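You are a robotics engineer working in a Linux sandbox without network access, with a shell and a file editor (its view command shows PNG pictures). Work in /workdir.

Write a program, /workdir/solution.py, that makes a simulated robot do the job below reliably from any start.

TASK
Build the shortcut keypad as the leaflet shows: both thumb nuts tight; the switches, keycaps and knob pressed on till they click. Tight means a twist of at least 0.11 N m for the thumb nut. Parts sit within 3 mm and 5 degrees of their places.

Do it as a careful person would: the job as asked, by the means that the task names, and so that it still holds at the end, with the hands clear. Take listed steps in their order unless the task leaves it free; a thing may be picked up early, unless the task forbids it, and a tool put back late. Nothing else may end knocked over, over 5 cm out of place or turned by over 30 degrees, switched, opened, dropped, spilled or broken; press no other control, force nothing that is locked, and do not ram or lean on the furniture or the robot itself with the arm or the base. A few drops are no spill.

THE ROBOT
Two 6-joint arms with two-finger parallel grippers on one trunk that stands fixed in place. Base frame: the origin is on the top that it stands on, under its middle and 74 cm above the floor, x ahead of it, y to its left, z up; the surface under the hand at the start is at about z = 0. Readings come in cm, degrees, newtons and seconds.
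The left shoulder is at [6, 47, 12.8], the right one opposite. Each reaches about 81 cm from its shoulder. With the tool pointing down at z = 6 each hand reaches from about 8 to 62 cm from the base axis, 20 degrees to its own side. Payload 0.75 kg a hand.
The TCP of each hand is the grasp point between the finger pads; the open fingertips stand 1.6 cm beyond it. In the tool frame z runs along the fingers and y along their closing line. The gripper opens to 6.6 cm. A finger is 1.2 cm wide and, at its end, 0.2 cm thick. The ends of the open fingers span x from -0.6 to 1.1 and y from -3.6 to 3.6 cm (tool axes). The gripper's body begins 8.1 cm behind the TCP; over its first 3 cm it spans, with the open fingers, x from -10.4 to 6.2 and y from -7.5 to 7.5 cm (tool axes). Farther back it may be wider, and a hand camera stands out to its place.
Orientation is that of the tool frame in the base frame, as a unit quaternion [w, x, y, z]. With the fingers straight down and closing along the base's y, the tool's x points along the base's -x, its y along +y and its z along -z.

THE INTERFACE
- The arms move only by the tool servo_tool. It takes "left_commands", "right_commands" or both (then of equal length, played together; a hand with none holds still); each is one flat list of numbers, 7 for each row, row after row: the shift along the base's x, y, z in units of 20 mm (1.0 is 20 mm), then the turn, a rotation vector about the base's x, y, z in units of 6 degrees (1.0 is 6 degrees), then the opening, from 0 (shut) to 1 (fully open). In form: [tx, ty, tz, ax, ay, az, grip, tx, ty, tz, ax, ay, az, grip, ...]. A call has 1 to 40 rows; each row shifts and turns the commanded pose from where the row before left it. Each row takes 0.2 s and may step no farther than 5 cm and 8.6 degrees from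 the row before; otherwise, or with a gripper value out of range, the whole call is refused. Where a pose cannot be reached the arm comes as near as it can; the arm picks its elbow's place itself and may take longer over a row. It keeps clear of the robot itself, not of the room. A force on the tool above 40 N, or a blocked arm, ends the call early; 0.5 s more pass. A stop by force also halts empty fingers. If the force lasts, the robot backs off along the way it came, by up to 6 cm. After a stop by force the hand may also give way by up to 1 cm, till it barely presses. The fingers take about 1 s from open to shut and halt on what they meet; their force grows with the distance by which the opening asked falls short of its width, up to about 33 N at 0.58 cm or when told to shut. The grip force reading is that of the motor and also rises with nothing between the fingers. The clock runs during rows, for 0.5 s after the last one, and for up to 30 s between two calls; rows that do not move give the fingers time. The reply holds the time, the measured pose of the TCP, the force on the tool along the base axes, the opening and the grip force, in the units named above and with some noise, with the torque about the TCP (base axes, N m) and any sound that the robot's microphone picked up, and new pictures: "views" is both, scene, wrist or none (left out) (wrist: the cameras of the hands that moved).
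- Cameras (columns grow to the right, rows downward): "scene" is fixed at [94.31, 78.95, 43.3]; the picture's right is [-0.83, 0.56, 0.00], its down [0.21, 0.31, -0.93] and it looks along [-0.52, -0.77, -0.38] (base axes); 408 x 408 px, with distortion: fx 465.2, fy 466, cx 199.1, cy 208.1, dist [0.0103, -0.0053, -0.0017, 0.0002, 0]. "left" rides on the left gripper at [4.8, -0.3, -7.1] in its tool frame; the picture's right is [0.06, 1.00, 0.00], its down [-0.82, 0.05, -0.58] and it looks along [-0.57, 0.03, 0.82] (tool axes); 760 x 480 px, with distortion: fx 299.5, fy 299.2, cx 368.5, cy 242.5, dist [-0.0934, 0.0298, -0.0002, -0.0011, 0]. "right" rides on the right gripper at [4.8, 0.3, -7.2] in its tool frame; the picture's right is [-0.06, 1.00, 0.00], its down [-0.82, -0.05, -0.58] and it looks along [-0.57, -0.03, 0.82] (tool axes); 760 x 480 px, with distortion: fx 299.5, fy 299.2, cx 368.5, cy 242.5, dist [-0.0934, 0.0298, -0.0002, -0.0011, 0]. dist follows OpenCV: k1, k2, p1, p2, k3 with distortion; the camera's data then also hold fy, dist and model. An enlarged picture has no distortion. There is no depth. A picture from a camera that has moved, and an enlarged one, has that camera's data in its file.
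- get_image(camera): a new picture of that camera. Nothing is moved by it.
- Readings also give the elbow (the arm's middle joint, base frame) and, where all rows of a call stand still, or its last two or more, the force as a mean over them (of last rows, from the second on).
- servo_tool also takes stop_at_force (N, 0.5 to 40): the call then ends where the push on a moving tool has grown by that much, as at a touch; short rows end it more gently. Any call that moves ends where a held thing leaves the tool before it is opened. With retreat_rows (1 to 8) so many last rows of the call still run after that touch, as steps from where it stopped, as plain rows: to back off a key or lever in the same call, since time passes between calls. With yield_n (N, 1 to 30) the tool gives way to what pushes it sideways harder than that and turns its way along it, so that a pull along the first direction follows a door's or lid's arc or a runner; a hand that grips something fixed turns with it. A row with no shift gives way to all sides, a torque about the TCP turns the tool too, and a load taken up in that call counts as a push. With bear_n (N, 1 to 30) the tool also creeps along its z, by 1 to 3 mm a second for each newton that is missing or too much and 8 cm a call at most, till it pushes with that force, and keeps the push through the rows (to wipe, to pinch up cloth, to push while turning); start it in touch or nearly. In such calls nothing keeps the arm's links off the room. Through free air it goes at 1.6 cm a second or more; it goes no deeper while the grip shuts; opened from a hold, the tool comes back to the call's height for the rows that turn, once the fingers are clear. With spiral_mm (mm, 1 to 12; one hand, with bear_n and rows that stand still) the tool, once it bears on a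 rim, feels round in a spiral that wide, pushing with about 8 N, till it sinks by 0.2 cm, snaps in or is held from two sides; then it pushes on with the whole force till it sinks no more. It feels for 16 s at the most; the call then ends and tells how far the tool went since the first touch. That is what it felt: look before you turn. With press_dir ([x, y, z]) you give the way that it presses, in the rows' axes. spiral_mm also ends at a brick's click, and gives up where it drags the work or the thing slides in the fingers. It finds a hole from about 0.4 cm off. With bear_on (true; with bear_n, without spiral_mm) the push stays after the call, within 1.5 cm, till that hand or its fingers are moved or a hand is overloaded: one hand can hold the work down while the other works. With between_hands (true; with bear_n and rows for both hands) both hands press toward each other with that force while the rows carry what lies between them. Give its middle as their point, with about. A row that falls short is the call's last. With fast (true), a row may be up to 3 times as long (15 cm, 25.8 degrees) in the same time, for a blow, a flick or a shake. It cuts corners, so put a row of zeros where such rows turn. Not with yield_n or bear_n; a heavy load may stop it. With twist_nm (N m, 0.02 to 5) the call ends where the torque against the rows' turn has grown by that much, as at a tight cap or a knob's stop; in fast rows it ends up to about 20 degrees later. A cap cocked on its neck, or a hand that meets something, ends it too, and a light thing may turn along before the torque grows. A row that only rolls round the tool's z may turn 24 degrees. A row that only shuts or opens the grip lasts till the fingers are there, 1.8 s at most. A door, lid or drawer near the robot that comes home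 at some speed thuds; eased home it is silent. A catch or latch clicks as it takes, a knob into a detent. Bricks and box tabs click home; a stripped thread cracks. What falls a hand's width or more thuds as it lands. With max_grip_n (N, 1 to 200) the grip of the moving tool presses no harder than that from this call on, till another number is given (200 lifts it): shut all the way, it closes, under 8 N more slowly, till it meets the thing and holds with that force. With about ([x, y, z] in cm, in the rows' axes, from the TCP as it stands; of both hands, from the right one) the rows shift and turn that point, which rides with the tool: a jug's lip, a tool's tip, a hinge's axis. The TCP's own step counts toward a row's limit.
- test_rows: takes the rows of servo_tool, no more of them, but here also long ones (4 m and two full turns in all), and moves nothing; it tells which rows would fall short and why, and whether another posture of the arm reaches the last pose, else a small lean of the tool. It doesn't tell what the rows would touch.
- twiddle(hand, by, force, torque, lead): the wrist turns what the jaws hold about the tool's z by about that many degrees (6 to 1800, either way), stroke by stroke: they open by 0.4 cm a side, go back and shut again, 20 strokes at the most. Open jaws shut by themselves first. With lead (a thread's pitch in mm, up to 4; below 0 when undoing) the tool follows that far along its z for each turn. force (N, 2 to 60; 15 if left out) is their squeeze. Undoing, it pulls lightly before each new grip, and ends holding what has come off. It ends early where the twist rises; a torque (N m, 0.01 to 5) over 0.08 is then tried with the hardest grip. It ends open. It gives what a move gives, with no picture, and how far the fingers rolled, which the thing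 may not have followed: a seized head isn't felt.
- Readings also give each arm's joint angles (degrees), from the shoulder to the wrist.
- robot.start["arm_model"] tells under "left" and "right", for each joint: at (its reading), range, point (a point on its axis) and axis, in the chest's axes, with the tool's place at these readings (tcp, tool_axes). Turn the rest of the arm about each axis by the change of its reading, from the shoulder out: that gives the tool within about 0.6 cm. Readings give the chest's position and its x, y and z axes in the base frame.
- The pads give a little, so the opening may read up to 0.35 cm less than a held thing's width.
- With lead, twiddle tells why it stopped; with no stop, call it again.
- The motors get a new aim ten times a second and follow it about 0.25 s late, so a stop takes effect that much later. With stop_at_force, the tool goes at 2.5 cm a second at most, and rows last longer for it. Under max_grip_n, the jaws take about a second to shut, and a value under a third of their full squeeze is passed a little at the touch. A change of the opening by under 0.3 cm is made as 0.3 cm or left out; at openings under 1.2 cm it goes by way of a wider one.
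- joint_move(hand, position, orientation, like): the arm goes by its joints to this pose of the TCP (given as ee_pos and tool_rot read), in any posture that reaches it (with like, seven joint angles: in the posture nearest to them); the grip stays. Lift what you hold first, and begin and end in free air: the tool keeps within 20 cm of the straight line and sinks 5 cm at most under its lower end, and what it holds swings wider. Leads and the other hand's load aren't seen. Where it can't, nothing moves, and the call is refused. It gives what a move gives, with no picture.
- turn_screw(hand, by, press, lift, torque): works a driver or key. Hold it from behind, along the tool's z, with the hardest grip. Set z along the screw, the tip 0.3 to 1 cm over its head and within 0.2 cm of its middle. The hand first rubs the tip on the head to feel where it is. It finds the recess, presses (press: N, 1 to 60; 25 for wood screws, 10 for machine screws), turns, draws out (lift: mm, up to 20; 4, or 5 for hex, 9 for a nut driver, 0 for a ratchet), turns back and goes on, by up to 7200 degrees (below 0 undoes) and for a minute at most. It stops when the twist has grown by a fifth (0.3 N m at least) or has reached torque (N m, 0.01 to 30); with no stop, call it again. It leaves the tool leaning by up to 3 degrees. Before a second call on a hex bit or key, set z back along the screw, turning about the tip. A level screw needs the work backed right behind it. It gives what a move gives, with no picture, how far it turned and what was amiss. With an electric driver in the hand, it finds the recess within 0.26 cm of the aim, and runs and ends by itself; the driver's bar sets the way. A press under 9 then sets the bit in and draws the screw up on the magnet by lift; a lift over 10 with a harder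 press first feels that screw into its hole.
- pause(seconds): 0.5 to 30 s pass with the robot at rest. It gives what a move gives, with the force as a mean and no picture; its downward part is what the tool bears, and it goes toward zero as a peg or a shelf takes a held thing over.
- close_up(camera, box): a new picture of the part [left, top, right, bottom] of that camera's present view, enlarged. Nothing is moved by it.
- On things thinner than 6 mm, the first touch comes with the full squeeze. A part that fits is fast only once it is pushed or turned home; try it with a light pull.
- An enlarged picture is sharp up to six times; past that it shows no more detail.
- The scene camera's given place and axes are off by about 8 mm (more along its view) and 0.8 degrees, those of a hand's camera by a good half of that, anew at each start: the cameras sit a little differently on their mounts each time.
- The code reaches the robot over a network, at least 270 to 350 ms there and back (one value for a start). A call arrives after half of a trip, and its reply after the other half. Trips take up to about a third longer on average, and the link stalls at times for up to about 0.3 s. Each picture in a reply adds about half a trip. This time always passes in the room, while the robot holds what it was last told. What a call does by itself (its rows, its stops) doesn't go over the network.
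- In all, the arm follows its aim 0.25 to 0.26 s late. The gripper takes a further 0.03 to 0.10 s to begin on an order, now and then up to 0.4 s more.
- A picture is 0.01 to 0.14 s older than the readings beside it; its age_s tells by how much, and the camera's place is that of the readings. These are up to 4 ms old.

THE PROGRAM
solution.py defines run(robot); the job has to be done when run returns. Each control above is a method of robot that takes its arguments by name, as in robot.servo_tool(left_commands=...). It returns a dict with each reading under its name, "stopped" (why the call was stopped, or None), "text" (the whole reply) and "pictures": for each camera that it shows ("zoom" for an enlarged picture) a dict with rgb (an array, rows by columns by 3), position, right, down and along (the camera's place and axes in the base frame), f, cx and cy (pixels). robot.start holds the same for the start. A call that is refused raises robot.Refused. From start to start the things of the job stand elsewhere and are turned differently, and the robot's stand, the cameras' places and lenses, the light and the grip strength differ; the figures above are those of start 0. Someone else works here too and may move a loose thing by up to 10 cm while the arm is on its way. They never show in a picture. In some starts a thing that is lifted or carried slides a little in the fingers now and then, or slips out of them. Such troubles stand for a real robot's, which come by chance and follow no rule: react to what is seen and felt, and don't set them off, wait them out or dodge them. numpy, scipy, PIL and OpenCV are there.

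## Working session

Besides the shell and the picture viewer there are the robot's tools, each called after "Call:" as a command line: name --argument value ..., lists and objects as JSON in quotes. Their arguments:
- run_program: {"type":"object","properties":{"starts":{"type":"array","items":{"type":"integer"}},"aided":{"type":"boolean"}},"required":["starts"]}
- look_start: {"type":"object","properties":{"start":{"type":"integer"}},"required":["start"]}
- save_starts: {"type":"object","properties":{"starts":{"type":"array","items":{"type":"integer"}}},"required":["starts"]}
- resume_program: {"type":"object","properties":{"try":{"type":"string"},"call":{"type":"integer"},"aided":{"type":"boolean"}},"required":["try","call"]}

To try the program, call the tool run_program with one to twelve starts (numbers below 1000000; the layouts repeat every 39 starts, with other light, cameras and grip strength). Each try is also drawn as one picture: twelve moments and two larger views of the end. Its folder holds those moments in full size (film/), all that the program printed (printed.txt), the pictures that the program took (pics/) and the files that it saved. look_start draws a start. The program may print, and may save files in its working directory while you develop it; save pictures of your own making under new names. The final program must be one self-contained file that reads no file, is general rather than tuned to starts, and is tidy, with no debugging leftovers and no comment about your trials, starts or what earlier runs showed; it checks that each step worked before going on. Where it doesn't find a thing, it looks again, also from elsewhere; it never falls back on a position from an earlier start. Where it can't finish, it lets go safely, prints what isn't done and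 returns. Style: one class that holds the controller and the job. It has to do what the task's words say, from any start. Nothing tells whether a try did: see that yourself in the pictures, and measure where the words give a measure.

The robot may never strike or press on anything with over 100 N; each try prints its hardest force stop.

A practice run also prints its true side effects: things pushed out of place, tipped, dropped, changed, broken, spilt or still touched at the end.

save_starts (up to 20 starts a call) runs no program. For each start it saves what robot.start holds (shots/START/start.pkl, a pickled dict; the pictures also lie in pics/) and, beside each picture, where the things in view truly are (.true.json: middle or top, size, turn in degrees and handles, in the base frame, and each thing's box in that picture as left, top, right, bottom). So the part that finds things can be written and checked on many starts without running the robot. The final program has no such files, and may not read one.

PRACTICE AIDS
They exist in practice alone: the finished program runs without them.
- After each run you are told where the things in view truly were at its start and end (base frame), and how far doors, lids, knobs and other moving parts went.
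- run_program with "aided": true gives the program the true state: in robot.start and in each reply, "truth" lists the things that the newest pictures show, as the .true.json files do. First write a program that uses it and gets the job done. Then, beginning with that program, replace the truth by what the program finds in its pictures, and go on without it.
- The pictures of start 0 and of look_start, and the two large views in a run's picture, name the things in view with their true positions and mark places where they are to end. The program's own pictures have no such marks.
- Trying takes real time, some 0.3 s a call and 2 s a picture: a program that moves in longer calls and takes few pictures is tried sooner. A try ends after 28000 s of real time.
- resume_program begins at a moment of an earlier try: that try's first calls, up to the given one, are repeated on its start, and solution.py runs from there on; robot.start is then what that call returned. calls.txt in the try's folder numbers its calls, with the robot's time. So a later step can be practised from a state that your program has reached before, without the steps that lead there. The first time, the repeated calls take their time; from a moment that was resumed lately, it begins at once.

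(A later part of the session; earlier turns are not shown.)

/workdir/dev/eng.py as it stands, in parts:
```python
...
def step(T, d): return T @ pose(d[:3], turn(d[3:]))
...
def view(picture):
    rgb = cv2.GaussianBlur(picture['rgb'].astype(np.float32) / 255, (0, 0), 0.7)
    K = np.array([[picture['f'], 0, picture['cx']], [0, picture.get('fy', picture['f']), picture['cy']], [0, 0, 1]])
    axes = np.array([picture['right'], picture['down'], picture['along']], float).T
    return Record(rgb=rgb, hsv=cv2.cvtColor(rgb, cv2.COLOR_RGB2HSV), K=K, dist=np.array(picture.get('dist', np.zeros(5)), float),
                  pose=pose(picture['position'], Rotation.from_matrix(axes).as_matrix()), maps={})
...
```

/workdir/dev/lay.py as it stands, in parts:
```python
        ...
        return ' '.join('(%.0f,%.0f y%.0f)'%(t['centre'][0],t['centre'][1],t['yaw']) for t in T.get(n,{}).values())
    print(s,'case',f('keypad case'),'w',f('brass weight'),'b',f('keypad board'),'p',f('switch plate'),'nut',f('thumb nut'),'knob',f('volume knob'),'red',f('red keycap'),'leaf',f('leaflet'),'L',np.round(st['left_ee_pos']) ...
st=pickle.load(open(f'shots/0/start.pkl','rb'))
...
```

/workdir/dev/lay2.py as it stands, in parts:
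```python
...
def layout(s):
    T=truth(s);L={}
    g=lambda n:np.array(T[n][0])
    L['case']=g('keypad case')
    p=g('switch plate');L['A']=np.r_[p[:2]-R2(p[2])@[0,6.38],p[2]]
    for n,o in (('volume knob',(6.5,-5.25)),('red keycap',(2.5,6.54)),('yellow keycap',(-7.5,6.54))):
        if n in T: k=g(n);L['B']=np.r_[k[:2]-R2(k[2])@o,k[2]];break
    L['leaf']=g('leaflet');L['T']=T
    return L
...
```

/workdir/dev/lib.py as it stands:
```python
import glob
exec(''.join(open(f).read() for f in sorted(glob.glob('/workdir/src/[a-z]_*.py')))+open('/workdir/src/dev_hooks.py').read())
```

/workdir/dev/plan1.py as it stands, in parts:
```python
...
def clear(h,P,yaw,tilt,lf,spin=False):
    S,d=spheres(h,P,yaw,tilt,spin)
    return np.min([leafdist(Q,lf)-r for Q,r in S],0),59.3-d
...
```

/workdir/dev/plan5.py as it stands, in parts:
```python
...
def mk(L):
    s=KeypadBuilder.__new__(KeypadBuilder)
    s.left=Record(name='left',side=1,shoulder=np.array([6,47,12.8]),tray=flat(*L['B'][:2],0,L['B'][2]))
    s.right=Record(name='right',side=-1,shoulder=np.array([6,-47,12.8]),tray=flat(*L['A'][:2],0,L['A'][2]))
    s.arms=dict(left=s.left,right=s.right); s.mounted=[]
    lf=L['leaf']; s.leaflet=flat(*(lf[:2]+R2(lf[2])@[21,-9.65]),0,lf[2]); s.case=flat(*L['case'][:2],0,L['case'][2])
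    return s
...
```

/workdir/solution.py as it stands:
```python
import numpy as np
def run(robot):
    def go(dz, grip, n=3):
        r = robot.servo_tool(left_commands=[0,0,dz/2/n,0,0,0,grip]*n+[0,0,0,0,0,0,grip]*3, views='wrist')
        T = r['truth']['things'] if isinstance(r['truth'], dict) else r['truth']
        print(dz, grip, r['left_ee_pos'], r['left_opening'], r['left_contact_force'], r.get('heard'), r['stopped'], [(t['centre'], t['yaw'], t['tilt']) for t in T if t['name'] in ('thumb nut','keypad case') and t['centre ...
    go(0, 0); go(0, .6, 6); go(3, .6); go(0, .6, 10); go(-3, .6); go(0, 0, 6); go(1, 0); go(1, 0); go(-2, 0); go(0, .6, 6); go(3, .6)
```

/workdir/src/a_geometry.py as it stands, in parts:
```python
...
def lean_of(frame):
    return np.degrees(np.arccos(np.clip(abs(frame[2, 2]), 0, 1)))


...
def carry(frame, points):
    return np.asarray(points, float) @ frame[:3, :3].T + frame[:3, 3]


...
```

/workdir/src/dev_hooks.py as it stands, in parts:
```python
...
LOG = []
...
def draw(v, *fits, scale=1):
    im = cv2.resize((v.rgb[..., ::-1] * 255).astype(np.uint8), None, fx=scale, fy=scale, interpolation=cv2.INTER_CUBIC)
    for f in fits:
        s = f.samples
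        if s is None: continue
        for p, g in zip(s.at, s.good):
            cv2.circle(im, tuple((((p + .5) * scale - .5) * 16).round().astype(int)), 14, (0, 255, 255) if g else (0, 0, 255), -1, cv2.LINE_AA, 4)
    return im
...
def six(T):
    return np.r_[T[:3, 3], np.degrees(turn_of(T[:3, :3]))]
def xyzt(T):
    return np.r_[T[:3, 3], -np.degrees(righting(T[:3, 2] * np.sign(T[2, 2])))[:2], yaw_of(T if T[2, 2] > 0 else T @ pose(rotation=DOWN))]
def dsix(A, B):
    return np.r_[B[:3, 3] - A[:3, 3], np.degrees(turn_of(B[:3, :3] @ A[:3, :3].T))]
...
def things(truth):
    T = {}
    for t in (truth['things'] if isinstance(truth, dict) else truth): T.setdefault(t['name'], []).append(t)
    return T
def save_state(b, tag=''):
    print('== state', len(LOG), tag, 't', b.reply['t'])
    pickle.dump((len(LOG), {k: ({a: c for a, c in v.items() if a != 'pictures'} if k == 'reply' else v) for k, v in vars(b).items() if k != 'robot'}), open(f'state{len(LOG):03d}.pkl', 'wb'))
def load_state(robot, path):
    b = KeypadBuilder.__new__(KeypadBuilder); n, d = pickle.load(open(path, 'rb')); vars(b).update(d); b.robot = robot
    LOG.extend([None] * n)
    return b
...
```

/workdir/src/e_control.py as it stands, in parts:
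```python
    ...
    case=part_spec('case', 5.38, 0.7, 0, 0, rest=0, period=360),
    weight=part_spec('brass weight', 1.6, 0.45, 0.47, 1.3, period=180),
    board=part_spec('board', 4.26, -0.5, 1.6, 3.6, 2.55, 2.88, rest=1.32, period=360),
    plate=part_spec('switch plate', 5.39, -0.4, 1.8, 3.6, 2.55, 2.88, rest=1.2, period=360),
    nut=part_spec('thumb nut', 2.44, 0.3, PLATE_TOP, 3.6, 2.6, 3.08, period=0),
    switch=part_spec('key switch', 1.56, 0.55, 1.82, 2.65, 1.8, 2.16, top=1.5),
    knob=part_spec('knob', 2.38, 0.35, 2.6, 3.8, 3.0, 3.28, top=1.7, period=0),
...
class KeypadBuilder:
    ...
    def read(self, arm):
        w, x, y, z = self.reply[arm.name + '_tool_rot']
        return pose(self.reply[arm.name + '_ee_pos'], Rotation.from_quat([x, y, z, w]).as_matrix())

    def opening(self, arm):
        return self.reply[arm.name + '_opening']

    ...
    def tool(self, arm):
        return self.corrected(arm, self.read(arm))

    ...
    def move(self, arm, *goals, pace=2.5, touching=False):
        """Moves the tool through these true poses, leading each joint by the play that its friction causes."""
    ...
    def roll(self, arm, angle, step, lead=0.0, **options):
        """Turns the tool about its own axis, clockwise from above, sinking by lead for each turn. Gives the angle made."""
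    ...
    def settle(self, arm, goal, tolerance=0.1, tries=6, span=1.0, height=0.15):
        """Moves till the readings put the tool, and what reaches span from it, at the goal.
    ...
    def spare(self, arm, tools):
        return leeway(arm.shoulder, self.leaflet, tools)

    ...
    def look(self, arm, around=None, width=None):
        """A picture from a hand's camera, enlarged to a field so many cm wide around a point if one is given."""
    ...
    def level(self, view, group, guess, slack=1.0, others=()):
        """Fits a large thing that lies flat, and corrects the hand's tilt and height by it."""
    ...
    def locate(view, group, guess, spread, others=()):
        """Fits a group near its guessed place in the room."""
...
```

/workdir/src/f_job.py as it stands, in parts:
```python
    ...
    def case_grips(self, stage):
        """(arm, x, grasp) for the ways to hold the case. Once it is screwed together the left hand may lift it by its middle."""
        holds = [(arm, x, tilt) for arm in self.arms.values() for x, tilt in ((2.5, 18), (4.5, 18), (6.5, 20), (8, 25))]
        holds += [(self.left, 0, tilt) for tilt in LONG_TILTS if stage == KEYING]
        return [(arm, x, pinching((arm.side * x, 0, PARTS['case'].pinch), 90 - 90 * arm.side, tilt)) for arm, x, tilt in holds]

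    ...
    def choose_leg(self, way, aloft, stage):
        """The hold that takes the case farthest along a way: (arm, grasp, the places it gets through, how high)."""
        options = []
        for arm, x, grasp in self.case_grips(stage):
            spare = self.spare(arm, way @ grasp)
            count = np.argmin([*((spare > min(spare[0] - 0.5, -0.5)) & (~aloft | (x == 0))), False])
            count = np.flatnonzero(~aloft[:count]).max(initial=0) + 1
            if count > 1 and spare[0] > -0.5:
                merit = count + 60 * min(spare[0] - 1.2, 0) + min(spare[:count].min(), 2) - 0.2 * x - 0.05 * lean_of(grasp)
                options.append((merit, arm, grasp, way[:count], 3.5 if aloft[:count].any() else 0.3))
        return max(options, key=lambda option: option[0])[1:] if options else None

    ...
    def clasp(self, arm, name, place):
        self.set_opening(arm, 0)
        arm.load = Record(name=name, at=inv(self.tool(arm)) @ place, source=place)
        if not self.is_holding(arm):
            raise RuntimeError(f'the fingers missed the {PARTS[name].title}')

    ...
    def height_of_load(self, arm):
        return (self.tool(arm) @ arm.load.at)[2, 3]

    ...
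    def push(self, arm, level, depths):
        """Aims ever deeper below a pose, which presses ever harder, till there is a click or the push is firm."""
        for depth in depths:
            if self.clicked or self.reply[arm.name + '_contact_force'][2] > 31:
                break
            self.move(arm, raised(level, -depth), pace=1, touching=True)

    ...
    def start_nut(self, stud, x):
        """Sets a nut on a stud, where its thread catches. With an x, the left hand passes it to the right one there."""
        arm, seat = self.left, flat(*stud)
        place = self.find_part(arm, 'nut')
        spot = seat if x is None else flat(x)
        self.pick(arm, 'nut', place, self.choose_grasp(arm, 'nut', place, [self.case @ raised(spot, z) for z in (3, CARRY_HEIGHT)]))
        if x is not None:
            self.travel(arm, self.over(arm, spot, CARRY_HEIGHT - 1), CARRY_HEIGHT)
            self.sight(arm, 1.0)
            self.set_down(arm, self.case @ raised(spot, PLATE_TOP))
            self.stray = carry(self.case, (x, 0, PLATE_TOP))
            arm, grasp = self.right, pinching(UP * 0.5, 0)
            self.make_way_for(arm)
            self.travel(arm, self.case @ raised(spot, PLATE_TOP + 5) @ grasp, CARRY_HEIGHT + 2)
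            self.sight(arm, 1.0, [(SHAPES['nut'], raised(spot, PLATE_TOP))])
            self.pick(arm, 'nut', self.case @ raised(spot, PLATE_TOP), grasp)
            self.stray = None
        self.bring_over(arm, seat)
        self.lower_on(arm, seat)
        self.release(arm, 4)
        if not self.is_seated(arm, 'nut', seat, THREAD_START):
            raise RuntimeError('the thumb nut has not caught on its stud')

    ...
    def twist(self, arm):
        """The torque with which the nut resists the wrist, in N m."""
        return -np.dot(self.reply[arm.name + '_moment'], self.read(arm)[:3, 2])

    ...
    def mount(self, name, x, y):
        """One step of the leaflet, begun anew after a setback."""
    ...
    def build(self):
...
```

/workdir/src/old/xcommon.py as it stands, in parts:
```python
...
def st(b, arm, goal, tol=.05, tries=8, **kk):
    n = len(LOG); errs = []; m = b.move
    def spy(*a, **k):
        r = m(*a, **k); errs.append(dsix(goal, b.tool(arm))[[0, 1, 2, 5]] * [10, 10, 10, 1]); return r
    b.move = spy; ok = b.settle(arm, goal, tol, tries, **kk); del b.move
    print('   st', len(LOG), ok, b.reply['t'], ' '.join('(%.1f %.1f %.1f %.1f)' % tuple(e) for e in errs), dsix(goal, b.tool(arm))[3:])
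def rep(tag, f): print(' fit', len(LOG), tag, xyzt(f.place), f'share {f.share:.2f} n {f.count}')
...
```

```bash
cd /workdir; python3 - <<'E'
p='src/f_job.py'; s=open(p).read()
s=s.replace("holds += [(self.left, 0, tilt) for tilt in LONG_TILTS if stage == KEYING]","holds += [(self.left, 0, 20)] * (stage == KEYING)")
s=s.replace(" - 0.05 * lean_of(grasp)\n","\n")
open(p,'w').write(s)
E
cd dev; (python3 plan5.py a 5 16 4 > /tmp/o1 2>&1 &  python3 plan5.py a 13 14 20 31 >/tmp/o2 2>&1; wait); cat /tmp/o1 /tmp/o2
cat > ../src/x_log.py <<'E'

# ================= tracing wrapper
TRUE = dict(case='keypad case', weight='brass weight', board='keypad board', plate='switch plate', nut='thumb nut', switch='key switch',
            knob='volume knob', leaflet='leaflet', tray='tray', **{c: c + ' keycap' for c in KEYS})
def name_of(shape):
    return next((n for n, s in SHAPES.items() if s is shape), 'jaws')
def fmt(a): return '[' + ' '.join('%.2f' % x for x in np.ravel(a)) + ']'
DEPTH = [0]; FITS = []; CUR = {}
def flush_view():
    if CUR.get('view') is not None:
        v, n = CUR['view'], CUR['n']
        cv2.imwrite(f'v{n:04d}.jpg', draw(v, *FITS), [1, 85])
        d = {k: x for k, x in vars(v).items() if k not in ('rgb', 'hsv', 'maps', 'arm')}
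        d.update(arm=CUR['arm'], pic=n, fits=[(f.name, f.pose, f.guess) for f in FITS])
        pickle.dump(d, open(f'v{n:04d}.pkl', 'wb'))
    FITS.clear(); CUR.clear()
def out(b, *a): print('%4d %6.1f' % (len(LOG), b.reply['t']), ' ' * DEPTH[0], *a)
def brief(x):
    if isinstance(x, Record): return getattr(x, 'name', 'view')
    if isinstance(x, np.ndarray): return fmt(xyzt(x)) if x.shape == (4, 4) else fmt(x) if x.size < 7 else str(x.shape)
    if isinstance(x, (list, tuple)): return '(' + ','.join(brief(y) for y in x) + ')' if len(x) < 4 and not any(isinstance(y, (list, tuple)) for y in x) else '..'
    return '%.2f' % x if isinstance(x, float) else str(x)
def traced(name, result=False):
    f = getattr(KeypadBuilder, name)
    def g(b, *a, **k):
        if not result: out(b, name, *map(brief, a))
        DEPTH[0] += 1
        try: r = f(b, *a, **k)
        finally: DEPTH[0] -= 1
        if result: out(b, name, *map(brief, a), '->', brief(r))
        return r
    setattr(KeypadBuilder, name, g)
for _n in 'survey find_part pick bring_case shift_case lay_in press_on screw_on start_nut set_down recover lower_on press_with_tips snug_up release'.split(): traced(_n)
for _n in 'find_large find_leaflet spot_part choose_grasp is_seated stroke_for'.split(): traced(_n, True)
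def truth_near(b, name, place):
    if not b.robot.truth: return ''
    c = [t for n, ts in things(b.robot.truth).items() if n.endswith(TRUE.get(name, '?')) for t in ts]
    if not c: return ''
    p = carry(place, (-21, 9.65, 0)) if name == 'leaflet' else place[:3, 3]
    t = min(c, key=lambda t: norm(np.subtract(t['centre'][:2], p[:2])))
    return f"true {t['centre']} {t['yaw']} {t['tilt']} d {fmt(p[:2] - t['centre'][:2])}"
def hook():
    K = KeypadBuilder; look, locate, level, move, settle, roll, refit, mount, clasp = K.look, K.locate, K.level, K.move, K.settle, K.roll, K.refit_load, K.mount, K.clasp
    fit0 = fit
    def fit1(view, group, guess, *a, **k):
        f = fit0(view, group, guess, *a, **k); f.name = '+'.join(name_of(s) for s, _ in group); f.guess = guess
        if view is CUR.get('view'): FITS.append(f)
        return f
    globals()['fit'] = fit1
    def look1(b, arm, *a, **k):
        flush_view(); v = look(b, arm, *a, **k); CUR.update(view=v, n=len(LOG), arm=copy.deepcopy(arm)); return v
    def locate1(b, view, group, guess, *a, **k):
        f = locate(view, group, guess, *a, **k)
        out(b, '. fit', f.name, fmt(xyzt(f.place)), 'from', fmt(xyzt(guess)[[0, 1, 2, 5]]), 'share %.2f n %d' % (f.share, f.count), truth_near(b, name_of(group[0][0]), f.place)); return f
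    def level1(b, view, *a, **k):
        f = level(b, view, *a, **k)
        if f.levelled: out(b, '.   level', fmt(xyzt(f.place)), 'twist', fmt(np.degrees(view.arm.twist)), 'lift %.2f' % view.arm.lift)
        return f
    def refit1(b, view, slack):
        r = refit(b, view, slack); f = FITS[-1]; l = view.arm.load
        out(b, '. held', l.name, r, 'share %.2f n %d' % (f.share, f.count), 'moved', fmt(six(inv(f.guess) @ f.pose)), 'at', fmt(xyzt(b.tool(view.arm) @ l.at)), truth_near(b, l.name, b.tool(view.arm) @ l.at)); return r
    ERR = []
    def move1(b, arm, *goals, **k):
        move(b, arm, *goals, **k); e = dsix(goals[-1], b.tool(arm))
        if ERR: ERR.append(e)
        else: out(b, '> mv', arm.name[0], fmt(xyzt(goals[-1])), 'err', fmt(e), 'F', b.reply[arm.name + '_contact_force'], 'sp %.1f' % b.spare(arm, goals[-1]),
                  *(['load z %.2f' % b.height_of_load(arm)] if arm.load else []))
    def settle1(b, arm, goal, *a, **k):
        ERR[:] = [dsix(goal, b.tool(arm))]
        try: ok = settle(b, arm, goal, *a, **k)
        finally: es = ERR[:]; ERR.clear()
        out(b, '> st', arm.name[0], fmt(xyzt(goal)), ok, ' '.join('(%.1f %.1f %.1f %.1f)' % tuple(e[[0, 1, 2, 5]] * [10, 10, 10, 1]) for e in es[1:]), 'F', b.reply[arm.name + '_contact_force'], 'sp %.1f' % b.spare(arm, goal)); return ok
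    def roll1(b, arm, angle, *a, **k):
        r = roll(b, arm, angle, *a, **k)
        out(b, '> roll', '%.0f %.1f' % (angle, r), fmt(xyzt(b.tool(arm))), 'twist %.3f' % b.twist(arm), 'F', b.reply[arm.name + '_contact_force'], 'op', b.opening(arm), b.started); return r
    def clasp1(b, arm, name, place):
        try: clasp(b, arm, name, place)
        finally: out(b, 'clasp', name, b.opening(arm), 'F', b.reply[arm.name + '_contact_force'])
    def mount1(b, *step):
        if len(b.mounted) >= STOP_AFTER: raise SystemExit
        save_state(b, 'before %s %d' % (step[0], len(b.mounted))); mount(b, *step)
    K.look, K.locate, K.level, K.move, K.settle, K.roll, K.refit_load, K.mount, K.clasp = look1, locate1, level1, move1, settle1, roll1, refit1, mount1, clasp1
hook()
STOP_AFTER = 99; RESUME = None
def experiment(robot):
    b = load_state(robot, RESUME) if RESUME else KeypadBuilder(robot)
    try: b.build()
    except SystemExit: pass
    finally: flush_view()
    save_state(b, 'end'); print('mounted', len(b.mounted), 'cpu %.0f' % time.process_time())
E
cat > mk.sh <<'E'
#!/bin/bash
# usage: mk.sh ['python lines']  -> solution.py with dev hooks ;  mk.sh final -> clean file
cd /workdir/src
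if [ "$1" = final ]; then cat [a-f]_*.py > ../solution.py; else (cat [a-f]_*.py dev_hooks.py x_log.py; printf '%s\n' "$@") > ../solution.py; fi
python3 -m py_compile ../solution.py && wc -l ../solution.py
E
sed -i 's/\[a-z\]_\*/[a-f]_*/' lib.py; ./mk.sh 'STOP_AFTER=0'
```

```text
 5 | l3:25 sp4.4,3.3 g2.6 c3.0 | c3.5 l300 | c3.4 r300 | l0:2 sp6.1,5.4 g2.6 c3.1 3s
16 | r3:4 sp4.2,4.2 g4.1 c3.2 | r3:23 sp6.8,2.1 g1.7 c2.6 l250 | c1.4 r230@-1.8 | l0^:50 sp2.1,0.8 g-9.9 l7:6 sp5.6,2.1 g1.3 c3.0 7s
 4 | c3.2 | r3:23 sp7.4,3.4 g2.5 c3.2 l260 | c3.0 r250@0.6 | l0^:60 sp2.9,2.4 g-9.7 c3.4 3s
13 | c3.2 | r3:25 sp5.4,4.1 g2.2 c3.2 l300 | c3.0 r300@0.6 | l0^:61 sp2.6,0.7 g-9.9 c1.5 4s
14 | r5:25 sp1.9,1.9 g2.5 c3.5 | c3.5 l300 | c2.9 r300@-1.8 | l0^:62 sp2.5,2.0 g-9.8 c2.0 4s
20 | r3:23 sp4.5,4.5 g2.4 c3.1 | c3.1 l300 | l3:5 sp4.2,2.7 g2.5 c2.9 r250@-1.8 | l0^:54 sp2.7,2.7 g-8.9 c3.5 4s
31 | c2.4 | r8:36 sp7.6,0.0 g1.7 c3.5 l230 | c2.5 l220 | c3.2 2s
1547 ../solution.py
```

Call:
run_program --starts '[0,4,13]' --aided true

```text
start 0: the program ran to its end; ended at 48 s after 13 calls; force stops 0; side effects: none; picture: runs/024_start0/film.png
truly, at the start (base frame, cm): keypad case middle [48.9, 7.2, 1.6], turned 65.0 degrees; brass weight middle [56.2, -17.9, 0.9], turned 103.0 degrees; keypad board middle [50.3, -19.2, 2.0], turned 103.0 degrees; switch plate middle [43.3, -20.8, 1.5], turned 103.0 degrees; thumb nut middle [60.2, 27.7, 1.1], turned 100.0 degrees; thumb nut middle [59.0, 34.1, 1.1], turned 100.0 degrees; key switch middle [54.4, 26.1, 1.2], turned 100.0 degrees; key switch middle [53.4, 31.0, 1.2], turned 100.0 degrees; key switch middle [52.5, 35.9, 1.2], turned 100.0 degrees; key switch middle [51.6, 40.9, 1.2], turned 100.0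 degrees; red keycap middle [46.8, 34.9, 1.0], turned 100.0 degrees; yellow keycap middle [48.7, 25.0, 1.0], turned 100.0 degrees; green keycap middle [45.9, 39.8, 1.0], turned 100.0 degrees; blue keycap middle [47.7, 30.0, 1.0], turned 100.0 degrees; volume knob middle [57.7, 41.0, 1.3], turned 100.0 degrees; leaflet middle [22.0, 9.6, 13.3], turned 92.0 degrees
truly, at the end (base frame, cm): keypad case middle [48.9, 7.2, 1.6], turned 65.0 degrees; brass weight middle [56.2, -17.9, 0.9], turned 103.0 degrees; keypad board middle [50.3, -19.2, 2.0], turned 103.0 degrees; switch plate middle [43.3, -20.8, 1.5], turned 103.0 degrees; thumb nut middle [60.2, 27.7, 1.1], turned 100.0 degrees; thumb nut middle [59.0, 34.1, 1.1], turned 100.0 degrees; key switch middle [54.4, 26.1, 1.2], turned 100.0 degrees; key switch middle [53.4, 31.0, 1.2], turned 100.0 degrees; key switch middle [52.5, 35.9, 1.2], turned 100.0 degrees; key switch middle [51.6, 40.9, 1.2], turned 100.0 degrees; red keycap middle [46.8, 34.9, 1.0], turned 100.0 degrees; yellow keycap middle [48.7, 25.0, 1.0], turned 100.0 degrees; green keycap middle [45.9, 39.8, 1.0], turned 100.0 degrees; blue keycap middle [47.7, 30.0, 1.0], turned 100.0 degrees; volume knob middle [57.7, 41.0, 1.3], turned 100.0 degrees; keypad switch tray middle [53.8, 33.6, 0.6], turned 100.0 degrees
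.20 -2.35 -1.14 1.15 0.11] F [8.8, 12.3, 2.1] sp -3.0
   2   10.5    > mv l [42.33 36.00 16.60 0.00 -0.00 0.00] err [-0.06 0.02 -0.47 -0.23 0.80 0.00] F [3.6, -1.5, 1.7] sp 14.5
   3   15.2    > mv r [50.00 -10.86 14.39 20.00 0.00 -90.00] err [0.04 -0.10 -0.00 -1.94 -0.09 -0.43] F [9.9, 6.1, 3.8] sp 2.6
   4   15.2    . fit tray [49.48 -20.25 -0.06 -5.24 -1.84 99.87] from [49.00 -20.00 0.00 102.00] share 0.85 n 133 true [49.6, -19.4, 0.7] 103.0 0 d [-0.12 -0.85]
   4   15.2    .   level [49.00 -18.90 0.00 -0.00 -0.00 99.87] twist [5.22 -1.89 -0.00] lift 0.82
   4   15.2   find_large right tray .. [50.00 -18.00 0.00 -0.00 -0.00 102.00] -90.00 -> [49.00 -18.90 0.00 -0.00 -0.00 99.87]
   5   18.5   > mv l [42.24 36.02 16.12 -0.11 0.80 0.00] err [-0.01 0.03 -0.01 0.00 0.00 0.00] F [2.8, -0.9, 1.9] sp 14.6
   6   24.2    > mv r [42.33 -36.00 16.60 0.00 -0.00 0.00] err [0.06 -0.07 0.06 0.27 1.28 0.41] F [4.3, 0.8, -0.5] sp 14.5
   7   28.9    > mv l [53.00 21.86 14.39 -20.00 0.00 90.00] err [-0.18 0.16 -0.50 1.45 1.01 0.15] F [-2.0, 1.5, 0.1] sp 4.9
   8   28.9    . fit tray [55.10 33.72 0.24 1.11 -2.91 96.74] from [55.00 34.00 0.00 96.00] share 0.97 n 153 true [53.8, 33.6, 0.6] 100.0 0 d [1.30 0.12]
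   8   28.9    .   level [54.40 33.45 0.00 0.00 -0.00 96.74] twist [-2.35 2.05 0.00] lift 0.08
   8   28.9   find_large left tray .. [53.00 35.00 0.00 -0.00 -0.00 102.00] 90.00 -> [54.40 33.45 0.00 -0.00 -0.00 96.74]
  10   41.0    > mv l [46.69 24.40 14.39 5.18 -19.32 -165.00] err [-0.23 -0.19 -0.99 0.84 1.45 -0.04] F [4.9, -2.9, -1.9] sp 12.2
  11   41.0    . fit leaflet [30.16 24.72 -0.00 -0.06 0.00 88.39] from [30.00 25.00 0.00 90.00] share 0.72 n 51 
  11   41.0    . fit leaflet [30.42 33.00 -0.00 -0.08 0.00 88.34] from [30.00 33.00 0.00 90.00] share 1.00 n 62 
  11   41.0    . fit leaflet [30.69 42.00 -0.01 -0.08 0.00 88.35] from [30.00 42.00 0.00 90.00] share 0.87 n 61 
  11   41.0   find_leaflet -> [30.16 24.72 0.00 -0.00 -0.00 88.39]
  12   47.4    > mv l [44.50 21.35 14.39 18.79 6.84 -70.00] err [-0.10 -0.19 0.17 -0.51 -0.05 -0.18] F [-2.9, 2.2, -1.1] sp 3.5
  13   47.4    . fit case [47.56 6.75 -0.23 0.51 0.94 60.30] from [48.00 7.00 0.00 60.00] share 0.96 n 311 true [48.9, 7.2, 1.6] 65.0 0 d [-1.34 -0.45]
  13   47.4    .   level [47.80 6.62 0.00 0.00 0.00 60.30] twist [-2.25 0.98 -0.02] lift 0.13
  13   47.4   find_large left case .. [49.00 9.00 0.00 -0.00 -0.00 66.00] -70.00 -> [47.80 6.62 0.00 -0.00 -0.00 60.30]
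== state 13 end t 47.4
mounted 0 cpu 9

start 4: the program ran to its end; ended at 58 s after 17 calls; force stops 0; side effects: none; picture: runs/024_start4/film.png
truly, at the start (base frame, cm): keypad case middle [48.7, -5.9, 1.6], turned 76.0 degrees; brass weight middle [58.6, -33.0, 0.9], turned 107.0 degrees; keypad board middle [52.8, -34.7, 2.0], turned 107.0 degrees; switch plate middle [46.0, -36.8, 1.5], turned 107.0 degrees; thumb nut middle [56.7, 12.0, 1.1], turned 92.0 degrees; thumb nut middle [56.5, 18.5, 1.1], turned 92.0 degrees; key switch middle [50.7, 11.3, 1.2], turned 92.0 degrees; key switch middle [50.6, 16.3, 1.2], turned 92.0 degrees; key switch middle [50.4, 21.3, 1.2], turned 92.0 degrees; key switch middle [50.3, 26.3, 1.2], turned 92.0 degrees; red keycap middle [44.6, 21.1, 1.0], turned 92.0 degrees; yellow keycap middle [44.9, 11.1, 1.0], turned 92.0 degrees; green keycap middle [44.5, 26.1, 1.0], turned 92.0 degrees; blue keycap middle [44.8, 16.1, 1.0], turned 92.0 degrees; volume knob middle [56.3, 25.5, 1.3], turned 92.0 degrees; leaflet middle [22.0, -5.5, 13.3], turned 82.0 degrees
truly, at the end (base frame, cm): keypad case middle [48.7, -5.9, 1.6], turned 76.0 degrees; brass weight middle [58.6, -33.0, 0.9], turned 107.0 degrees; keypad board middle [52.8, -34.7, 2.0], turned 107.0 degrees; switch plate middle [46.0, -36.8, 1.5], turned 107.0 degrees; thumb nut middle [56.7, 12.0, 1.1], turned 92.0 degrees; thumb nut middle [56.5, 18.5, 1.1], turned 92.0 degrees; key switch middle [50.7, 11.3, 1.2], turned 92.0 degrees; key switch middle [50.6, 16.3, 1.2], turned 92.0 degrees; key switch middle [50.4, 21.3, 1.2], turned 92.0 degrees; key switch middle [50.3, 26.3, 1.2], turned 92.0 degrees; red keycap middle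 [44.6, 21.1, 1.0], turned 92.0 degrees; yellow keycap middle [44.9, 11.1, 1.0], turned 92.0 degrees; green keycap middle [44.5, 26.1, 1.0], turned 92.0 degrees; blue keycap middle [44.8, 16.1, 1.0], turned 92.0 degrees; volume knob middle [56.3, 25.5, 1.3], turned 92.0 degrees; yellow t-shirt middle [32.9, 40.2, 3.1], its own corners (two of the hem, then the upper outer ends) [[29.5, 43.0, 0.2], [35.3, 41.9, 0.1], [41.5, 43.4, 0.1], [28.1, 36.5, 0.1]], the middle of its top edge [38.5, 38.6, 2.2], 20% lying open
sp 4.4
   8   27.8    . fit tray [50.36 19.02 -0.16 -1.33 2.75 92.67] from [50.00 19.00 0.00 96.00] share 0.85 n 103 true [51.3, 18.8, 0.6] 92.0 0 d [-0.94 0.22]
   8   27.8    .   level [51.02 19.34 0.00 -0.00 0.00 92.67] twist [2.85 -1.10 -0.00] lift -0.43
   8   27.8   find_large left tray .. [53.00 19.00 0.00 -0.00 -0.00 90.00] 90.00 -> [51.02 19.34 0.00 -0.00 -0.00 92.67]
   9   37.0    > mv l [46.69 24.40 14.39 5.18 -19.32 -165.00] err [0.18 0.05 -0.71 0.86 1.98 0.03] F [10.2, -5.7, 1.9] sp 12.2
  10   37.0    . fit leaflet [52.10 31.53 -0.00 0.34 -0.04 119.66] from [53.00 32.00 0.00 120.00] share 0.14 n 13 
  10   37.0    . fit leaflet [37.58 28.08 0.00 0.04 -0.01 80.16] from [38.00 28.00 0.00 80.00] share 0.22 n 18 
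  10   37.0    . fit leaflet [36.06 15.77 0.00 0.00 -0.00 75.19] from [36.00 16.00 0.00 75.00] share 0.17 n 8 
  11   41.6    > mv l [46.35 16.50 14.39 -6.84 -18.79 160.00] err [-0.14 -0.07 0.23 -0.04 0.16 0.09] F [-1.8, 1.5, -1.5] sp 1.9
  12   41.6    . fit leaflet [34.65 14.56 0.00 0.05 -0.01 81.68] from [35.00 15.00 0.00 80.00] share 0.38 n 17 
  12   41.6    . fit leaflet [34.20 28.12 -0.00 -0.02 0.01 89.78] from [34.00 28.00 0.00 90.00] share 0.24 n 15 
  12   41.6    . fit leaflet [46.77 11.98 0.00 0.01 0.01 114.77] from [47.00 12.00 0.00 115.00] share 0.08 n 4 
  13   46.7    > mv l [42.45 31.07 14.39 15.32 -12.86 -130.00] err [-0.04 -0.02 0.17 -0.12 -0.10 0.03] F [0.8, 0.0, -0.2] sp 11.6
  14   46.7    . fit leaflet [33.86 6.90 0.00 -0.01 0.01 89.37] from [34.00 7.00 0.00 90.00] share 0.32 n 7 
  14   46.7    . fit leaflet [34.97 14.94 0.00 -0.01 0.00 84.42] from [35.00 15.00 0.00 85.00] share 0.50 n 22 
  14   46.7    . fit leaflet [53.18 31.82 0.00 -0.37 -0.05 86.62] from [53.00 32.00 0.00 90.00] share 0.71 n 61 
  14   46.7   find_leaflet -> [53.18 31.82 0.00 -0.00 -0.00 86.62]
  15   53.3    > mv l [42.33 36.00 16.60 0.00 -0.00 0.00] err [0.11 0.12 0.09 0.01 -0.04 0.11] F [-0.1, 0.0, -0.3] sp -3.7
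  16   57.2    > mv r [43.61 -22.54 14.60 0.00 -0.00 70.00] err [-0.04 0.03 0.14 -0.06 0.14 0.21] F [-4.5, -4.3, -2.4] sp 8.9
  17   57.2    . fit case [48.73 -5.33 0.32 0.41 -0.01 75.63] from [49.00 -5.00 0.00 78.00] share 0.93 n 227 true [48.7, -5.9, 1.6] 76.0 0 d [0.03 0.57]
  17   57.2    .   level [48.73 -5.43 0.00 0.00 -0.00 75.63] twist [2.59 2.43 -0.01] lift 0.11
  17   57.2   find_large right case .. [50.00 -5.00 0.00 -0.00 -0.00 72.00] 70.00 -> [48.73 -5.43 0.00 -0.00 -0.00 75.63]
== state 17 end t 57.2
mounted 0 cpu 10

start 13: the program ran to its end; ended at 61 s after 18 calls; force stops 0; side effects: none; picture: runs/024_start13/film.png
truly, at the start (base frame, cm): keypad case middle [50.0, -7.3, 1.6], turned 68.0 degrees; brass weight middle [60.1, -37.2, 0.9], turned 74.0 degrees; keypad board middle [54.3, -35.5, 2.0], turned 74.0 degrees; switch plate middle [47.4, -33.5, 1.5], turned 74.0 degrees; thumb nut middle [56.5, 11.1, 1.1], turned 86.0 degrees; thumb nut middle [57.0, 17.6, 1.1], turned 86.0 degrees; key switch middle [50.5, 11.0, 1.2], turned 86.0 degrees; key switch middle [50.9, 16.0, 1.2], turned 86.0 degrees; key switch middle [51.3, 21.0, 1.2], turned 86.0 degrees; key switch middle [51.6, 26.0, 1.2], turned 86.0 degrees; red keycap middle [45.5, 21.4, 1.0], turned 86.0 degrees; yellow keycap middle [44.7, 11.4, 1.0], turned 86.0 degrees; green keycap middle [45.8, 26.4, 1.0], turned 86.0 degrees; blue keycap middle [45.1, 16.4, 1.0], turned 86.0 degrees; volume knob middle [57.5, 24.5, 1.3], turned 86.0 degrees; leaflet middle [21.4, -5.1, 13.3], turned 75.0 degrees
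truly, at the end (base frame, cm): keypad case middle [50.0, -7.3, 1.6], turned 68.0 degrees; brass weight middle [60.1, -37.2, 0.9], turned 74.0 degrees; keypad board middle [54.3, -35.5, 2.0], turned 74.0 degrees; switch plate middle [47.4, -33.5, 1.5], turned 74.0 degrees; thumb nut middle [56.5, 11.1, 1.1], turned 86.0 degrees; thumb nut middle [57.0, 17.6, 1.1], turned 86.0 degrees; key switch middle [50.5, 11.0, 1.2], turned 86.0 degrees; key switch middle [50.9, 16.0, 1.2], turned 86.0 degrees; key switch middle [51.3, 21.0, 1.2], turned 86.0 degrees; key switch middle [51.6, 26.0, 1.2], turned 86.0 degrees; red keycap middle [45.5, 21.4, 1.0], turned 86.0 degrees; yellow keycap middle [44.7, 11.4, 1.0], turned 86.0 degrees; green keycap middle [45.8, 26.4, 1.0], turned 86.0 degrees; blue keycap middle [45.1, 16.4, 1.0], turned 86.0 degrees; volume knob middle [57.5, 24.5, 1.3], turned 86.0 degrees; yellow t-shirt middle [32.9, 40.2, 3.1], its own corners (two of the hem, then the upper outer ends) [[29.5, 43.0, 0.2], [35.3, 41.9, 0.1], [41.5, 43.4, 0.1], [28.1, 36.5, 0.1]], the middle of its top edge [38.5, 38.6, 2.2], 20% lying open
] sp 1.9
   8   28.9    . fit tray [52.11 18.40 -0.14 1.44 -1.61 85.80] from [52.00 18.00 0.00 84.00] share 0.91 n 145 true [51.9, 18.4, 0.6] 86.0 0 d [0.21 0.00]
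   8   28.9    .   level [51.71 18.04 0.00 0.00 -0.00 85.80] twist [-2.13 0.36 -0.00] lift 0.35
   8   28.9   find_large left tray .. [51.00 18.00 0.00 -0.00 -0.00 84.00] 90.00 -> [51.71 18.04 0.00 -0.00 -0.00 85.80]
  10   40.3    > mv l [46.69 24.40 14.39 5.18 -19.32 -165.00] err [-0.08 -0.17 -0.70 0.84 1.36 -0.12] F [1.0, -0.2, -3.3] sp 12.2
  11   40.3    . fit leaflet [54.46 29.83 0.00 -0.38 0.06 112.69] from [54.00 30.00 0.00 115.00] share 0.43 n 49 
  11   40.3    . fit leaflet [38.01 27.74 -0.00 0.00 -0.00 80.01] from [38.00 28.00 0.00 80.00] share 0.14 n 11 
  11   40.3    . fit leaflet [37.13 12.94 -0.00 0.00 0.00 60.07] from [37.00 13.00 0.00 60.00] share 0.09 n 4 
  12   44.8    > mv l [46.35 16.50 14.39 -6.84 -18.79 160.00] err [-0.04 -0.09 0.03 0.32 0.07 -0.23] F [2.1, -2.2, 1.3] sp 1.9
  13   44.8    . fit leaflet [36.77 26.81 0.00 0.01 -0.01 84.87] from [37.00 27.00 0.00 85.00] share 0.26 n 17 
  13   44.8    . fit leaflet [36.07 12.61 0.00 0.00 -0.00 65.26] from [36.00 13.00 0.00 65.00] share 0.19 n 8 
  13   44.8    . fit leaflet [45.50 19.90 0.00 0.00 -0.00 69.80] from [46.00 20.00 0.00 70.00] share 0.04 n 3 
  14   49.9    > mv l [42.45 31.07 14.39 15.32 -12.86 -130.00] err [0.07 -0.11 0.11 -0.20 -0.21 0.15] F [1.2, -1.3, -0.5] sp 11.6
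  15   49.9    . fit leaflet [54.33 29.15 0.00 0.07 -0.00 70.85] from [54.00 29.00 0.00 70.00] share 0.83 n 69 
  15   49.9    . fit leaflet [35.65 11.85 0.00 -0.01 0.00 79.02] from [36.00 12.00 0.00 80.00] share 0.14 n 5 
  15   49.9    . fit leaflet [34.40 5.90 -0.00 -0.00 0.00 74.07] from [34.00 6.00 0.00 75.00] share 0.37 n 7 
  15   49.9   find_leaflet -> [54.33 29.15 0.00 -0.00 -0.00 70.85]
  16   56.7    > mv l [42.33 36.00 16.60 0.00 -0.00 0.00] err [-0.04 0.05 0.04 0.13 0.27 -0.12] F [2.2, -1.3, 0.4] sp -4.9
  17   60.8    > mv r [44.50 -20.35 14.39 -18.79 6.84 70.00] err [0.01 0.00 0.01 0.14 0.71 0.06] F [2.8, 1.8, 2.3] sp 3.0
  18   60.8    . fit case [49.68 -8.06 -0.67 -1.46 1.12 68.59] from [50.00 -8.00 0.00 66.00] share 0.98 n 276 true [50.0, -7.3, 1.6] 68.0 0 d [-0.32 -0.76]
  18   60.8    .   level [49.97 -7.68 0.00 -0.00 0.00 68.59] twist [-2.61 -2.18 -0.05] lift -0.11
  18   60.8   find_large right case .. [49.00 -8.00 0.00 -0.00 -0.00 66.00] 70.00 -> [49.97 -7.68 0.00 -0.00 -0.00 68.59]
== state 18 end t 60.8
mounted 0 cpu 10
```

```bash
cd /workdir; cat runs/02[4-6]*/printed.txt | cut -c1-220
```

```text
   0    0.0  survey
   1    6.0   > mv r [38.00 -1.99 21.16 -0.80 0.34 -0.11] err [-1.00 -1.20 -2.35 -1.14 1.15 0.11] F [8.8, 12.3, 2.1] sp -3.0
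   2   10.5    > mv l [42.33 36.00 16.60 0.00 -0.00 0.00] err [-0.06 0.02 -0.47 -0.23 0.80 0.00] F [3.6, -1.5, 1.7] sp 14.5
   3   15.2    > mv r [50.00 -10.86 14.39 20.00 0.00 -90.00] err [0.04 -0.10 -0.00 -1.94 -0.09 -0.43] F [9.9, 6.1, 3.8] sp 2.6
   4   15.2    . fit tray [49.48 -20.25 -0.06 -5.24 -1.84 99.87] from [49.00 -20.00 0.00 102.00] share 0.85 n 133 true [49.6, -19.4, 0.7] 103.0 0 d [-0.12 -0.85]
   4   15.2    .   level [49.00 -18.90 0.00 -0.00 -0.00 99.87] twist [5.22 -1.89 -0.00] lift 0.82
   4   15.2   find_large right tray .. [50.00 -18.00 0.00 -0.00 -0.00 102.00] -90.00 -> [49.00 -18.90 0.00 -0.00 -0.00 99.87]
   5   18.5   > mv l [42.24 36.02 16.12 -0.11 0.80 0.00] err [-0.01 0.03 -0.01 0.00 0.00 0.00] F [2.8, -0.9, 1.9] sp 14.6
   6   24.2    > mv r [42.33 -36.00 16.60 0.00 -0.00 0.00] err [0.06 -0.07 0.06 0.27 1.28 0.41] F [4.3, 0.8, -0.5] sp 14.5
   7   28.9    > mv l [53.00 21.86 14.39 -20.00 0.00 90.00] err [-0.18 0.16 -0.50 1.45 1.01 0.15] F [-2.0, 1.5, 0.1] sp 4.9
   8   28.9    . fit tray [55.10 33.72 0.24 1.11 -2.91 96.74] from [55.00 34.00 0.00 96.00] share 0.97 n 153 true [53.8, 33.6, 0.6] 100.0 0 d [1.30 0.12]
   8   28.9    .   level [54.40 33.45 0.00 0.00 -0.00 96.74] twist [-2.35 2.05 0.00] lift 0.08
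   8   28.9   find_large left tray .. [53.00 35.00 0.00 -0.00 -0.00 102.00] 90.00 -> [54.40 33.45 0.00 -0.00 -0.00 96.74]
  10   41.0    > mv l [46.69 24.40 14.39 5.18 -19.32 -165.00] err [-0.23 -0.19 -0.99 0.84 1.45 -0.04] F [4.9, -2.9, -1.9] sp 12.2
  11   41.0    . fit leaflet [30.16 24.72 -0.00 -0.06 0.00 88.39] from [30.00 25.00 0.00 90.00] share 0.72 n 51 
  11   41.0    . fit leaflet [30.42 33.00 -0.00 -0.08 0.00 88.34] from [30.00 33.00 0.00 90.00] share 1.00 n 62 
  11   41.0    . fit leaflet [30.69 42.00 -0.01 -0.08 0.00 88.35] from [30.00 42.00 0.00 90.00] share 0.87 n 61 
  11   41.0   find_leaflet -> [30.16 24.72 0.00 -0.00 -0.00 88.39]
  12   47.4    > mv l [44.50 21.35 14.39 18.79 6.84 -70.00] err [-0.10 -0.19 0.17 -0.51 -0.05 -0.18] F [-2.9, 2.2, -1.1] sp 3.5
  13   47.4    . fit case [47.56 6.75 -0.23 0.51 0.94 60.30] from [48.00 7.00 0.00 60.00] share 0.96 n 311 true [48.9, 7.2, 1.6] 65.0 0 d [-1.34 -0.45]
  13   47.4    .   level [47.80 6.62 0.00 0.00 0.00 60.30] twist [-2.25 0.98 -0.02] lift 0.13
  13   47.4   find_large left case .. [49.00 9.00 0.00 -0.00 -0.00 66.00] -70.00 -> [47.80 6.62 0.00 -0.00 -0.00 60.30]
== state 13 end t 47.4
mounted 0 cpu 9
   0    0.0  survey
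   1    5.7   > mv r [38.00 -9.21 21.29 -0.57 0.34 0.11] err [0.01 -0.10 -0.31 -0.46 0.46 -0.00] F [-3.3, -3.8, -2.6] sp 2.0
   2   10.1    > mv l [42.33 36.00 16.60 0.00 -0.00 0.00] err [-0.14 0.03 -0.12 -0.46 0.57 0.11] F [1.2, -0.3, 0.5] sp 14.5
   3   14.8    > mv r [53.00 -23.86 14.39 20.00 0.00 -90.00] err [-0.08 -0.07 -0.16 -1.28 0.07 -0.40] F [-10.2, -3.4, -3.4] sp 5.5
   4   14.8    . fit tray [53.25 -34.93 -0.18 2.65 1.78 74.65] from [53.00 -35.00 0.00 78.00] share 0.91 n 128 
   4   14.8    .   level [53.69 -35.59 0.00 0.00 0.00 74.65] twist [-3.17 -0.43 0.00] lift -0.36
   4   14.8   find_large right tray .. [53.00 -37.00 0.00 -0.00 -0.00 72.00] -90.00 -> [53.69 -35.59 0.00 -0.00 -0.00 74.65]
   5   18.0   > mv l [42.20 36.04 16.49 -0.46 0.46 0.11] err [0.02 0.01 0.01 0.00 0.00 0.00] F [3.3, -1.4, 1.3] sp 14.6
   6   24.0    > mv r [42.33 -36.00 16.60 0.00 -0.00 0.00] err [0.09 0.05 -0.21 0.42 0.96 -0.36] F [4.9, 1.9, 0.1] sp 14.5
   7   28.9    > mv l [51.00 10.86 14.39 -20.00 0.00 90.00] err [0.06 0.07 -0.39 2.10 0.97 -0.09] F [-5.9, 2.8, -2.3] sp 1.9
   8   28.9    . fit tray [52.11 18.40 -0.14 1.44 -1.61 85.80] from [52.00 18.00 0.00 84.00] share 0.91 n 145 true [51.9, 18.4, 0.6] 86.0 0 d [0.21 0.00]
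   8   28.9    .   level [51.71 18.04 0.00 0.00 -0.00 85.80] twist [-2.13 0.36 -0.00] lift 0.35
   8   28.9   find_large left tray .. [51.00 18.00 0.00 -0.00 -0.00 84.00] 90.00 -> [51.71 18.04 0.00 -0.00 -0.00 85.80]
  10   40.3    > mv l [46.69 24.40 14.39 5.18 -19.32 -165.00] err [-0.08 -0.17 -0.70 0.84 1.36 -0.12] F [1.0, -0.2, -3.3] sp 12.2
  11   40.3    . fit leaflet [54.46 29.83 0.00 -0.38 0.06 112.69] from [54.00 30.00 0.00 115.00] share 0.43 n 49 
  11   40.3    . fit leaflet [38.01 27.74 -0.00 0.00 -0.00 80.01] from [38.00 28.00 0.00 80.00] share 0.14 n 11 
  11   40.3    . fit leaflet [37.13 12.94 -0.00 0.00 0.00 60.07] from [37.00 13.00 0.00 60.00] share 0.09 n 4 
  12   44.8    > mv l [46.35 16.50 14.39 -6.84 -18.79 160.00] err [-0.04 -0.09 0.03 0.32 0.07 -0.23] F [2.1, -2.2, 1.3] sp 1.9
  13   44.8    . fit leaflet [36.77 26.81 0.00 0.01 -0.01 84.87] from [37.00 27.00 0.00 85.00] share 0.26 n 17 
  13   44.8    . fit leaflet [36.07 12.61 0.00 0.00 -0.00 65.26] from [36.00 13.00 0.00 65.00] share 0.19 n 8 
  13   44.8    . fit leaflet [45.50 19.90 0.00 0.00 -0.00 69.80] from [46.00 20.00 0.00 70.00] share 0.04 n 3 
  14   49.9    > mv l [42.45 31.07 14.39 15.32 -12.86 -130.00] err [0.07 -0.11 0.11 -0.20 -0.21 0.15] F [1.2, -1.3, -0.5] sp 11.6
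  15   49.9    . fit leaflet [54.33 29.15 0.00 0.07 -0.00 70.85] from [54.00 29.00 0.00 70.00] share 0.83 n 69 
  15   49.9    . fit leaflet [35.65 11.85 0.00 -0.01 0.00 79.02] from [36.00 12.00 0.00 80.00] share 0.14 n 5 
  15   49.9    . fit leaflet [34.40 5.90 -0.00 -0.00 0.00 74.07] from [34.00 6.00 0.00 75.00] share 0.37 n 7 
  15   49.9   find_leaflet -> [54.33 29.15 0.00 -0.00 -0.00 70.85]
  16   56.7    > mv l [42.33 36.00 16.60 0.00 -0.00 0.00] err [-0.04 0.05 0.04 0.13 0.27 -0.12] F [2.2, -1.3, 0.4] sp -4.9
  17   60.8    > mv r [44.50 -20.35 14.39 -18.79 6.84 70.00] err [0.01 0.00 0.01 0.14 0.71 0.06] F [2.8, 1.8, 2.3] sp 3.0
  18   60.8    . fit case [49.68 -8.06 -0.67 -1.46 1.12 68.59] from [50.00 -8.00 0.00 66.00] share 0.98 n 276 true [50.0, -7.3, 1.6] 68.0 0 d [-0.32 -0.76]
  18   60.8    .   level [49.97 -7.68 0.00 -0.00 0.00 68.59] twist [-2.61 -2.18 -0.05] lift -0.11
  18   60.8   find_large right case .. [49.00 -8.00 0.00 -0.00 -0.00 66.00] 70.00 -> [49.97 -7.68 0.00 -0.00 -0.00 68.59]
== state 18 end t 60.8
mounted 0 cpu 10
   0    0.0  survey
   1    5.5   > mv r [38.00 -13.16 21.33 -0.46 0.23 0.00] err [0.13 -0.05 -0.30 -0.23 0.34 -0.00] F [3.9, 3.0, 1.7] sp 4.6
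   2   10.5    > mv l [42.33 36.00 16.60 0.00 -0.00 0.00] err [-0.08 -0.10 -0.22 -0.46 0.80 -0.11] F [1.3, -0.2, -0.8] sp 14.5
   3   15.2    > mv r [54.00 -20.86 14.39 20.00 0.00 -90.00] err [-0.23 -0.08 -0.16 -1.61 0.38 -0.26] F [-12.1, -5.4, -3.7] sp 3.7
   4   15.2    . fit tray [52.41 -34.85 -0.05 -1.52 -3.33 106.18] from [53.00 -35.00 0.00 108.00] share 0.91 n 145 
   4   15.2    .   level [51.57 -34.47 0.00 -0.00 -0.00 106.18] twist [2.93 2.20 0.00] lift 0.31
   4   15.2   find_large right tray .. [54.00 -34.00 0.00 -0.00 -0.00 108.00] -90.00 -> [51.57 -34.47 0.00 -0.00 -0.00 106.18]
   5   18.6   > mv l [42.24 35.91 16.39 -0.46 0.80 -0.11] err [-0.01 0.02 -0.01 -0.00 -0.11 0.00] F [6.0, -1.8, 3.0] sp 14.5
   6   24.1    > mv r [42.33 -36.00 16.60 0.00 -0.00 0.00] err [-0.05 0.07 -0.49 0.22 1.12 0.13] F [5.5, 1.2, 0.7] sp 14.5
   7   27.8    > mv l [40.65 14.50 14.39 -6.84 18.79 20.00] err [-0.08 0.24 -0.42 1.36 0.01 0.23] F [-4.6, 2.1, -1.0] sp 4.4
   8   27.8    . fit tray [50.36 19.02 -0.16 -1.33 2.75 92.67] from [50.00 19.00 0.00 96.00] share 0.85 n 103 true [51.3, 18.8, 0.6] 92.0 0 d [-0.94 0.22]
   8   27.8    .   level [51.02 19.34 0.00 -0.00 0.00 92.67] twist [2.85 -1.10 -0.00] lift -0.43
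   8   27.8   find_large left tray .. [53.00 19.00 0.00 -0.00 -0.00 90.00] 90.00 -> [51.02 19.34 0.00 -0.00 -0.00 92.67]
   9   37.0    > mv l [46.69 24.40 14.39 5.18 -19.32 -165.00] err [0.18 0.05 -0.71 0.86 1.98 0.03] F [10.2, -5.7, 1.9] sp 12.2
  10   37.0    . fit leaflet [52.10 31.53 -0.00 0.34 -0.04 119.66] from [53.00 32.00 0.00 120.00] share 0.14 n 13 
  10   37.0    . fit leaflet [37.58 28.08 0.00 0.04 -0.01 80.16] from [38.00 28.00 0.00 80.00] share 0.22 n 18 
  10   37.0    . fit leaflet [36.06 15.77 0.00 0.00 -0.00 75.19] from [36.00 16.00 0.00 75.00] share 0.17 n 8 
  11   41.6    > mv l [46.35 16.50 14.39 -6.84 -18.79 160.00] err [-0.14 -0.07 0.23 -0.04 0.16 0.09] F [-1.8, 1.5, -1.5] sp 1.9
  12   41.6    . fit leaflet [34.65 14.56 0.00 0.05 -0.01 81.68] from [35.00 15.00 0.00 80.00] share 0.38 n 17 
  12   41.6    . fit leaflet [34.20 28.12 -0.00 -0.02 0.01 89.78] from [34.00 28.00 0.00 90.00] share 0.24 n 15 
  12   41.6    . fit leaflet [46.77 11.98 0.00 0.01 0.01 114.77] from [47.00 12.00 0.00 115.00] share 0.08 n 4 
  13   46.7    > mv l [42.45 31.07 14.39 15.32 -12.86 -130.00] err [-0.04 -0.02 0.17 -0.12 -0.10 0.03] F [0.8, 0.0, -0.2] sp 11.6
  14   46.7    . fit leaflet [33.86 6.90 0.00 -0.01 0.01 89.37] from [34.00 7.00 0.00 90.00] share 0.32 n 7 
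  14   46.7    . fit leaflet [34.97 14.94 0.00 -0.01 0.00 84.42] from [35.00 15.00 0.00 85.00] share 0.50 n 22 
  14   46.7    . fit leaflet [53.18 31.82 0.00 -0.37 -0.05 86.62] from [53.00 32.00 0.00 90.00] share 0.71 n 61 
  14   46.7   find_leaflet -> [53.18 31.82 0.00 -0.00 -0.00 86.62]
  15   53.3    > mv l [42.33 36.00 16.60 0.00 -0.00 0.00] err [0.11 0.12 0.09 0.01 -0.04 0.11] F [-0.1, 0.0, -0.3] sp -3.7
  16   57.2    > mv r [43.61 -22.54 14.60 0.00 -0.00 70.00] err [-0.04 0.03 0.14 -0.06 0.14 0.21] F [-4.5, -4.3, -2.4] sp 8.9
  17   57.2    . fit case [48.73 -5.33 0.32 0.41 -0.01 75.63] from [49.00 -5.00 0.00 78.00] share 0.93 n 227 true [48.7, -5.9, 1.6] 76.0 0 d [0.03 0.57]
  17   57.2    .   level [48.73 -5.43 0.00 0.00 -0.00 75.63] twist [2.59 2.43 -0.01] lift 0.11
  17   57.2   find_large right case .. [50.00 -5.00 0.00 -0.00 -0.00 72.00] 70.00 -> [48.73 -5.43 0.00 -0.00 -0.00 75.63]
== state 17 end t 57.2
mounted 0 cpu 10
```

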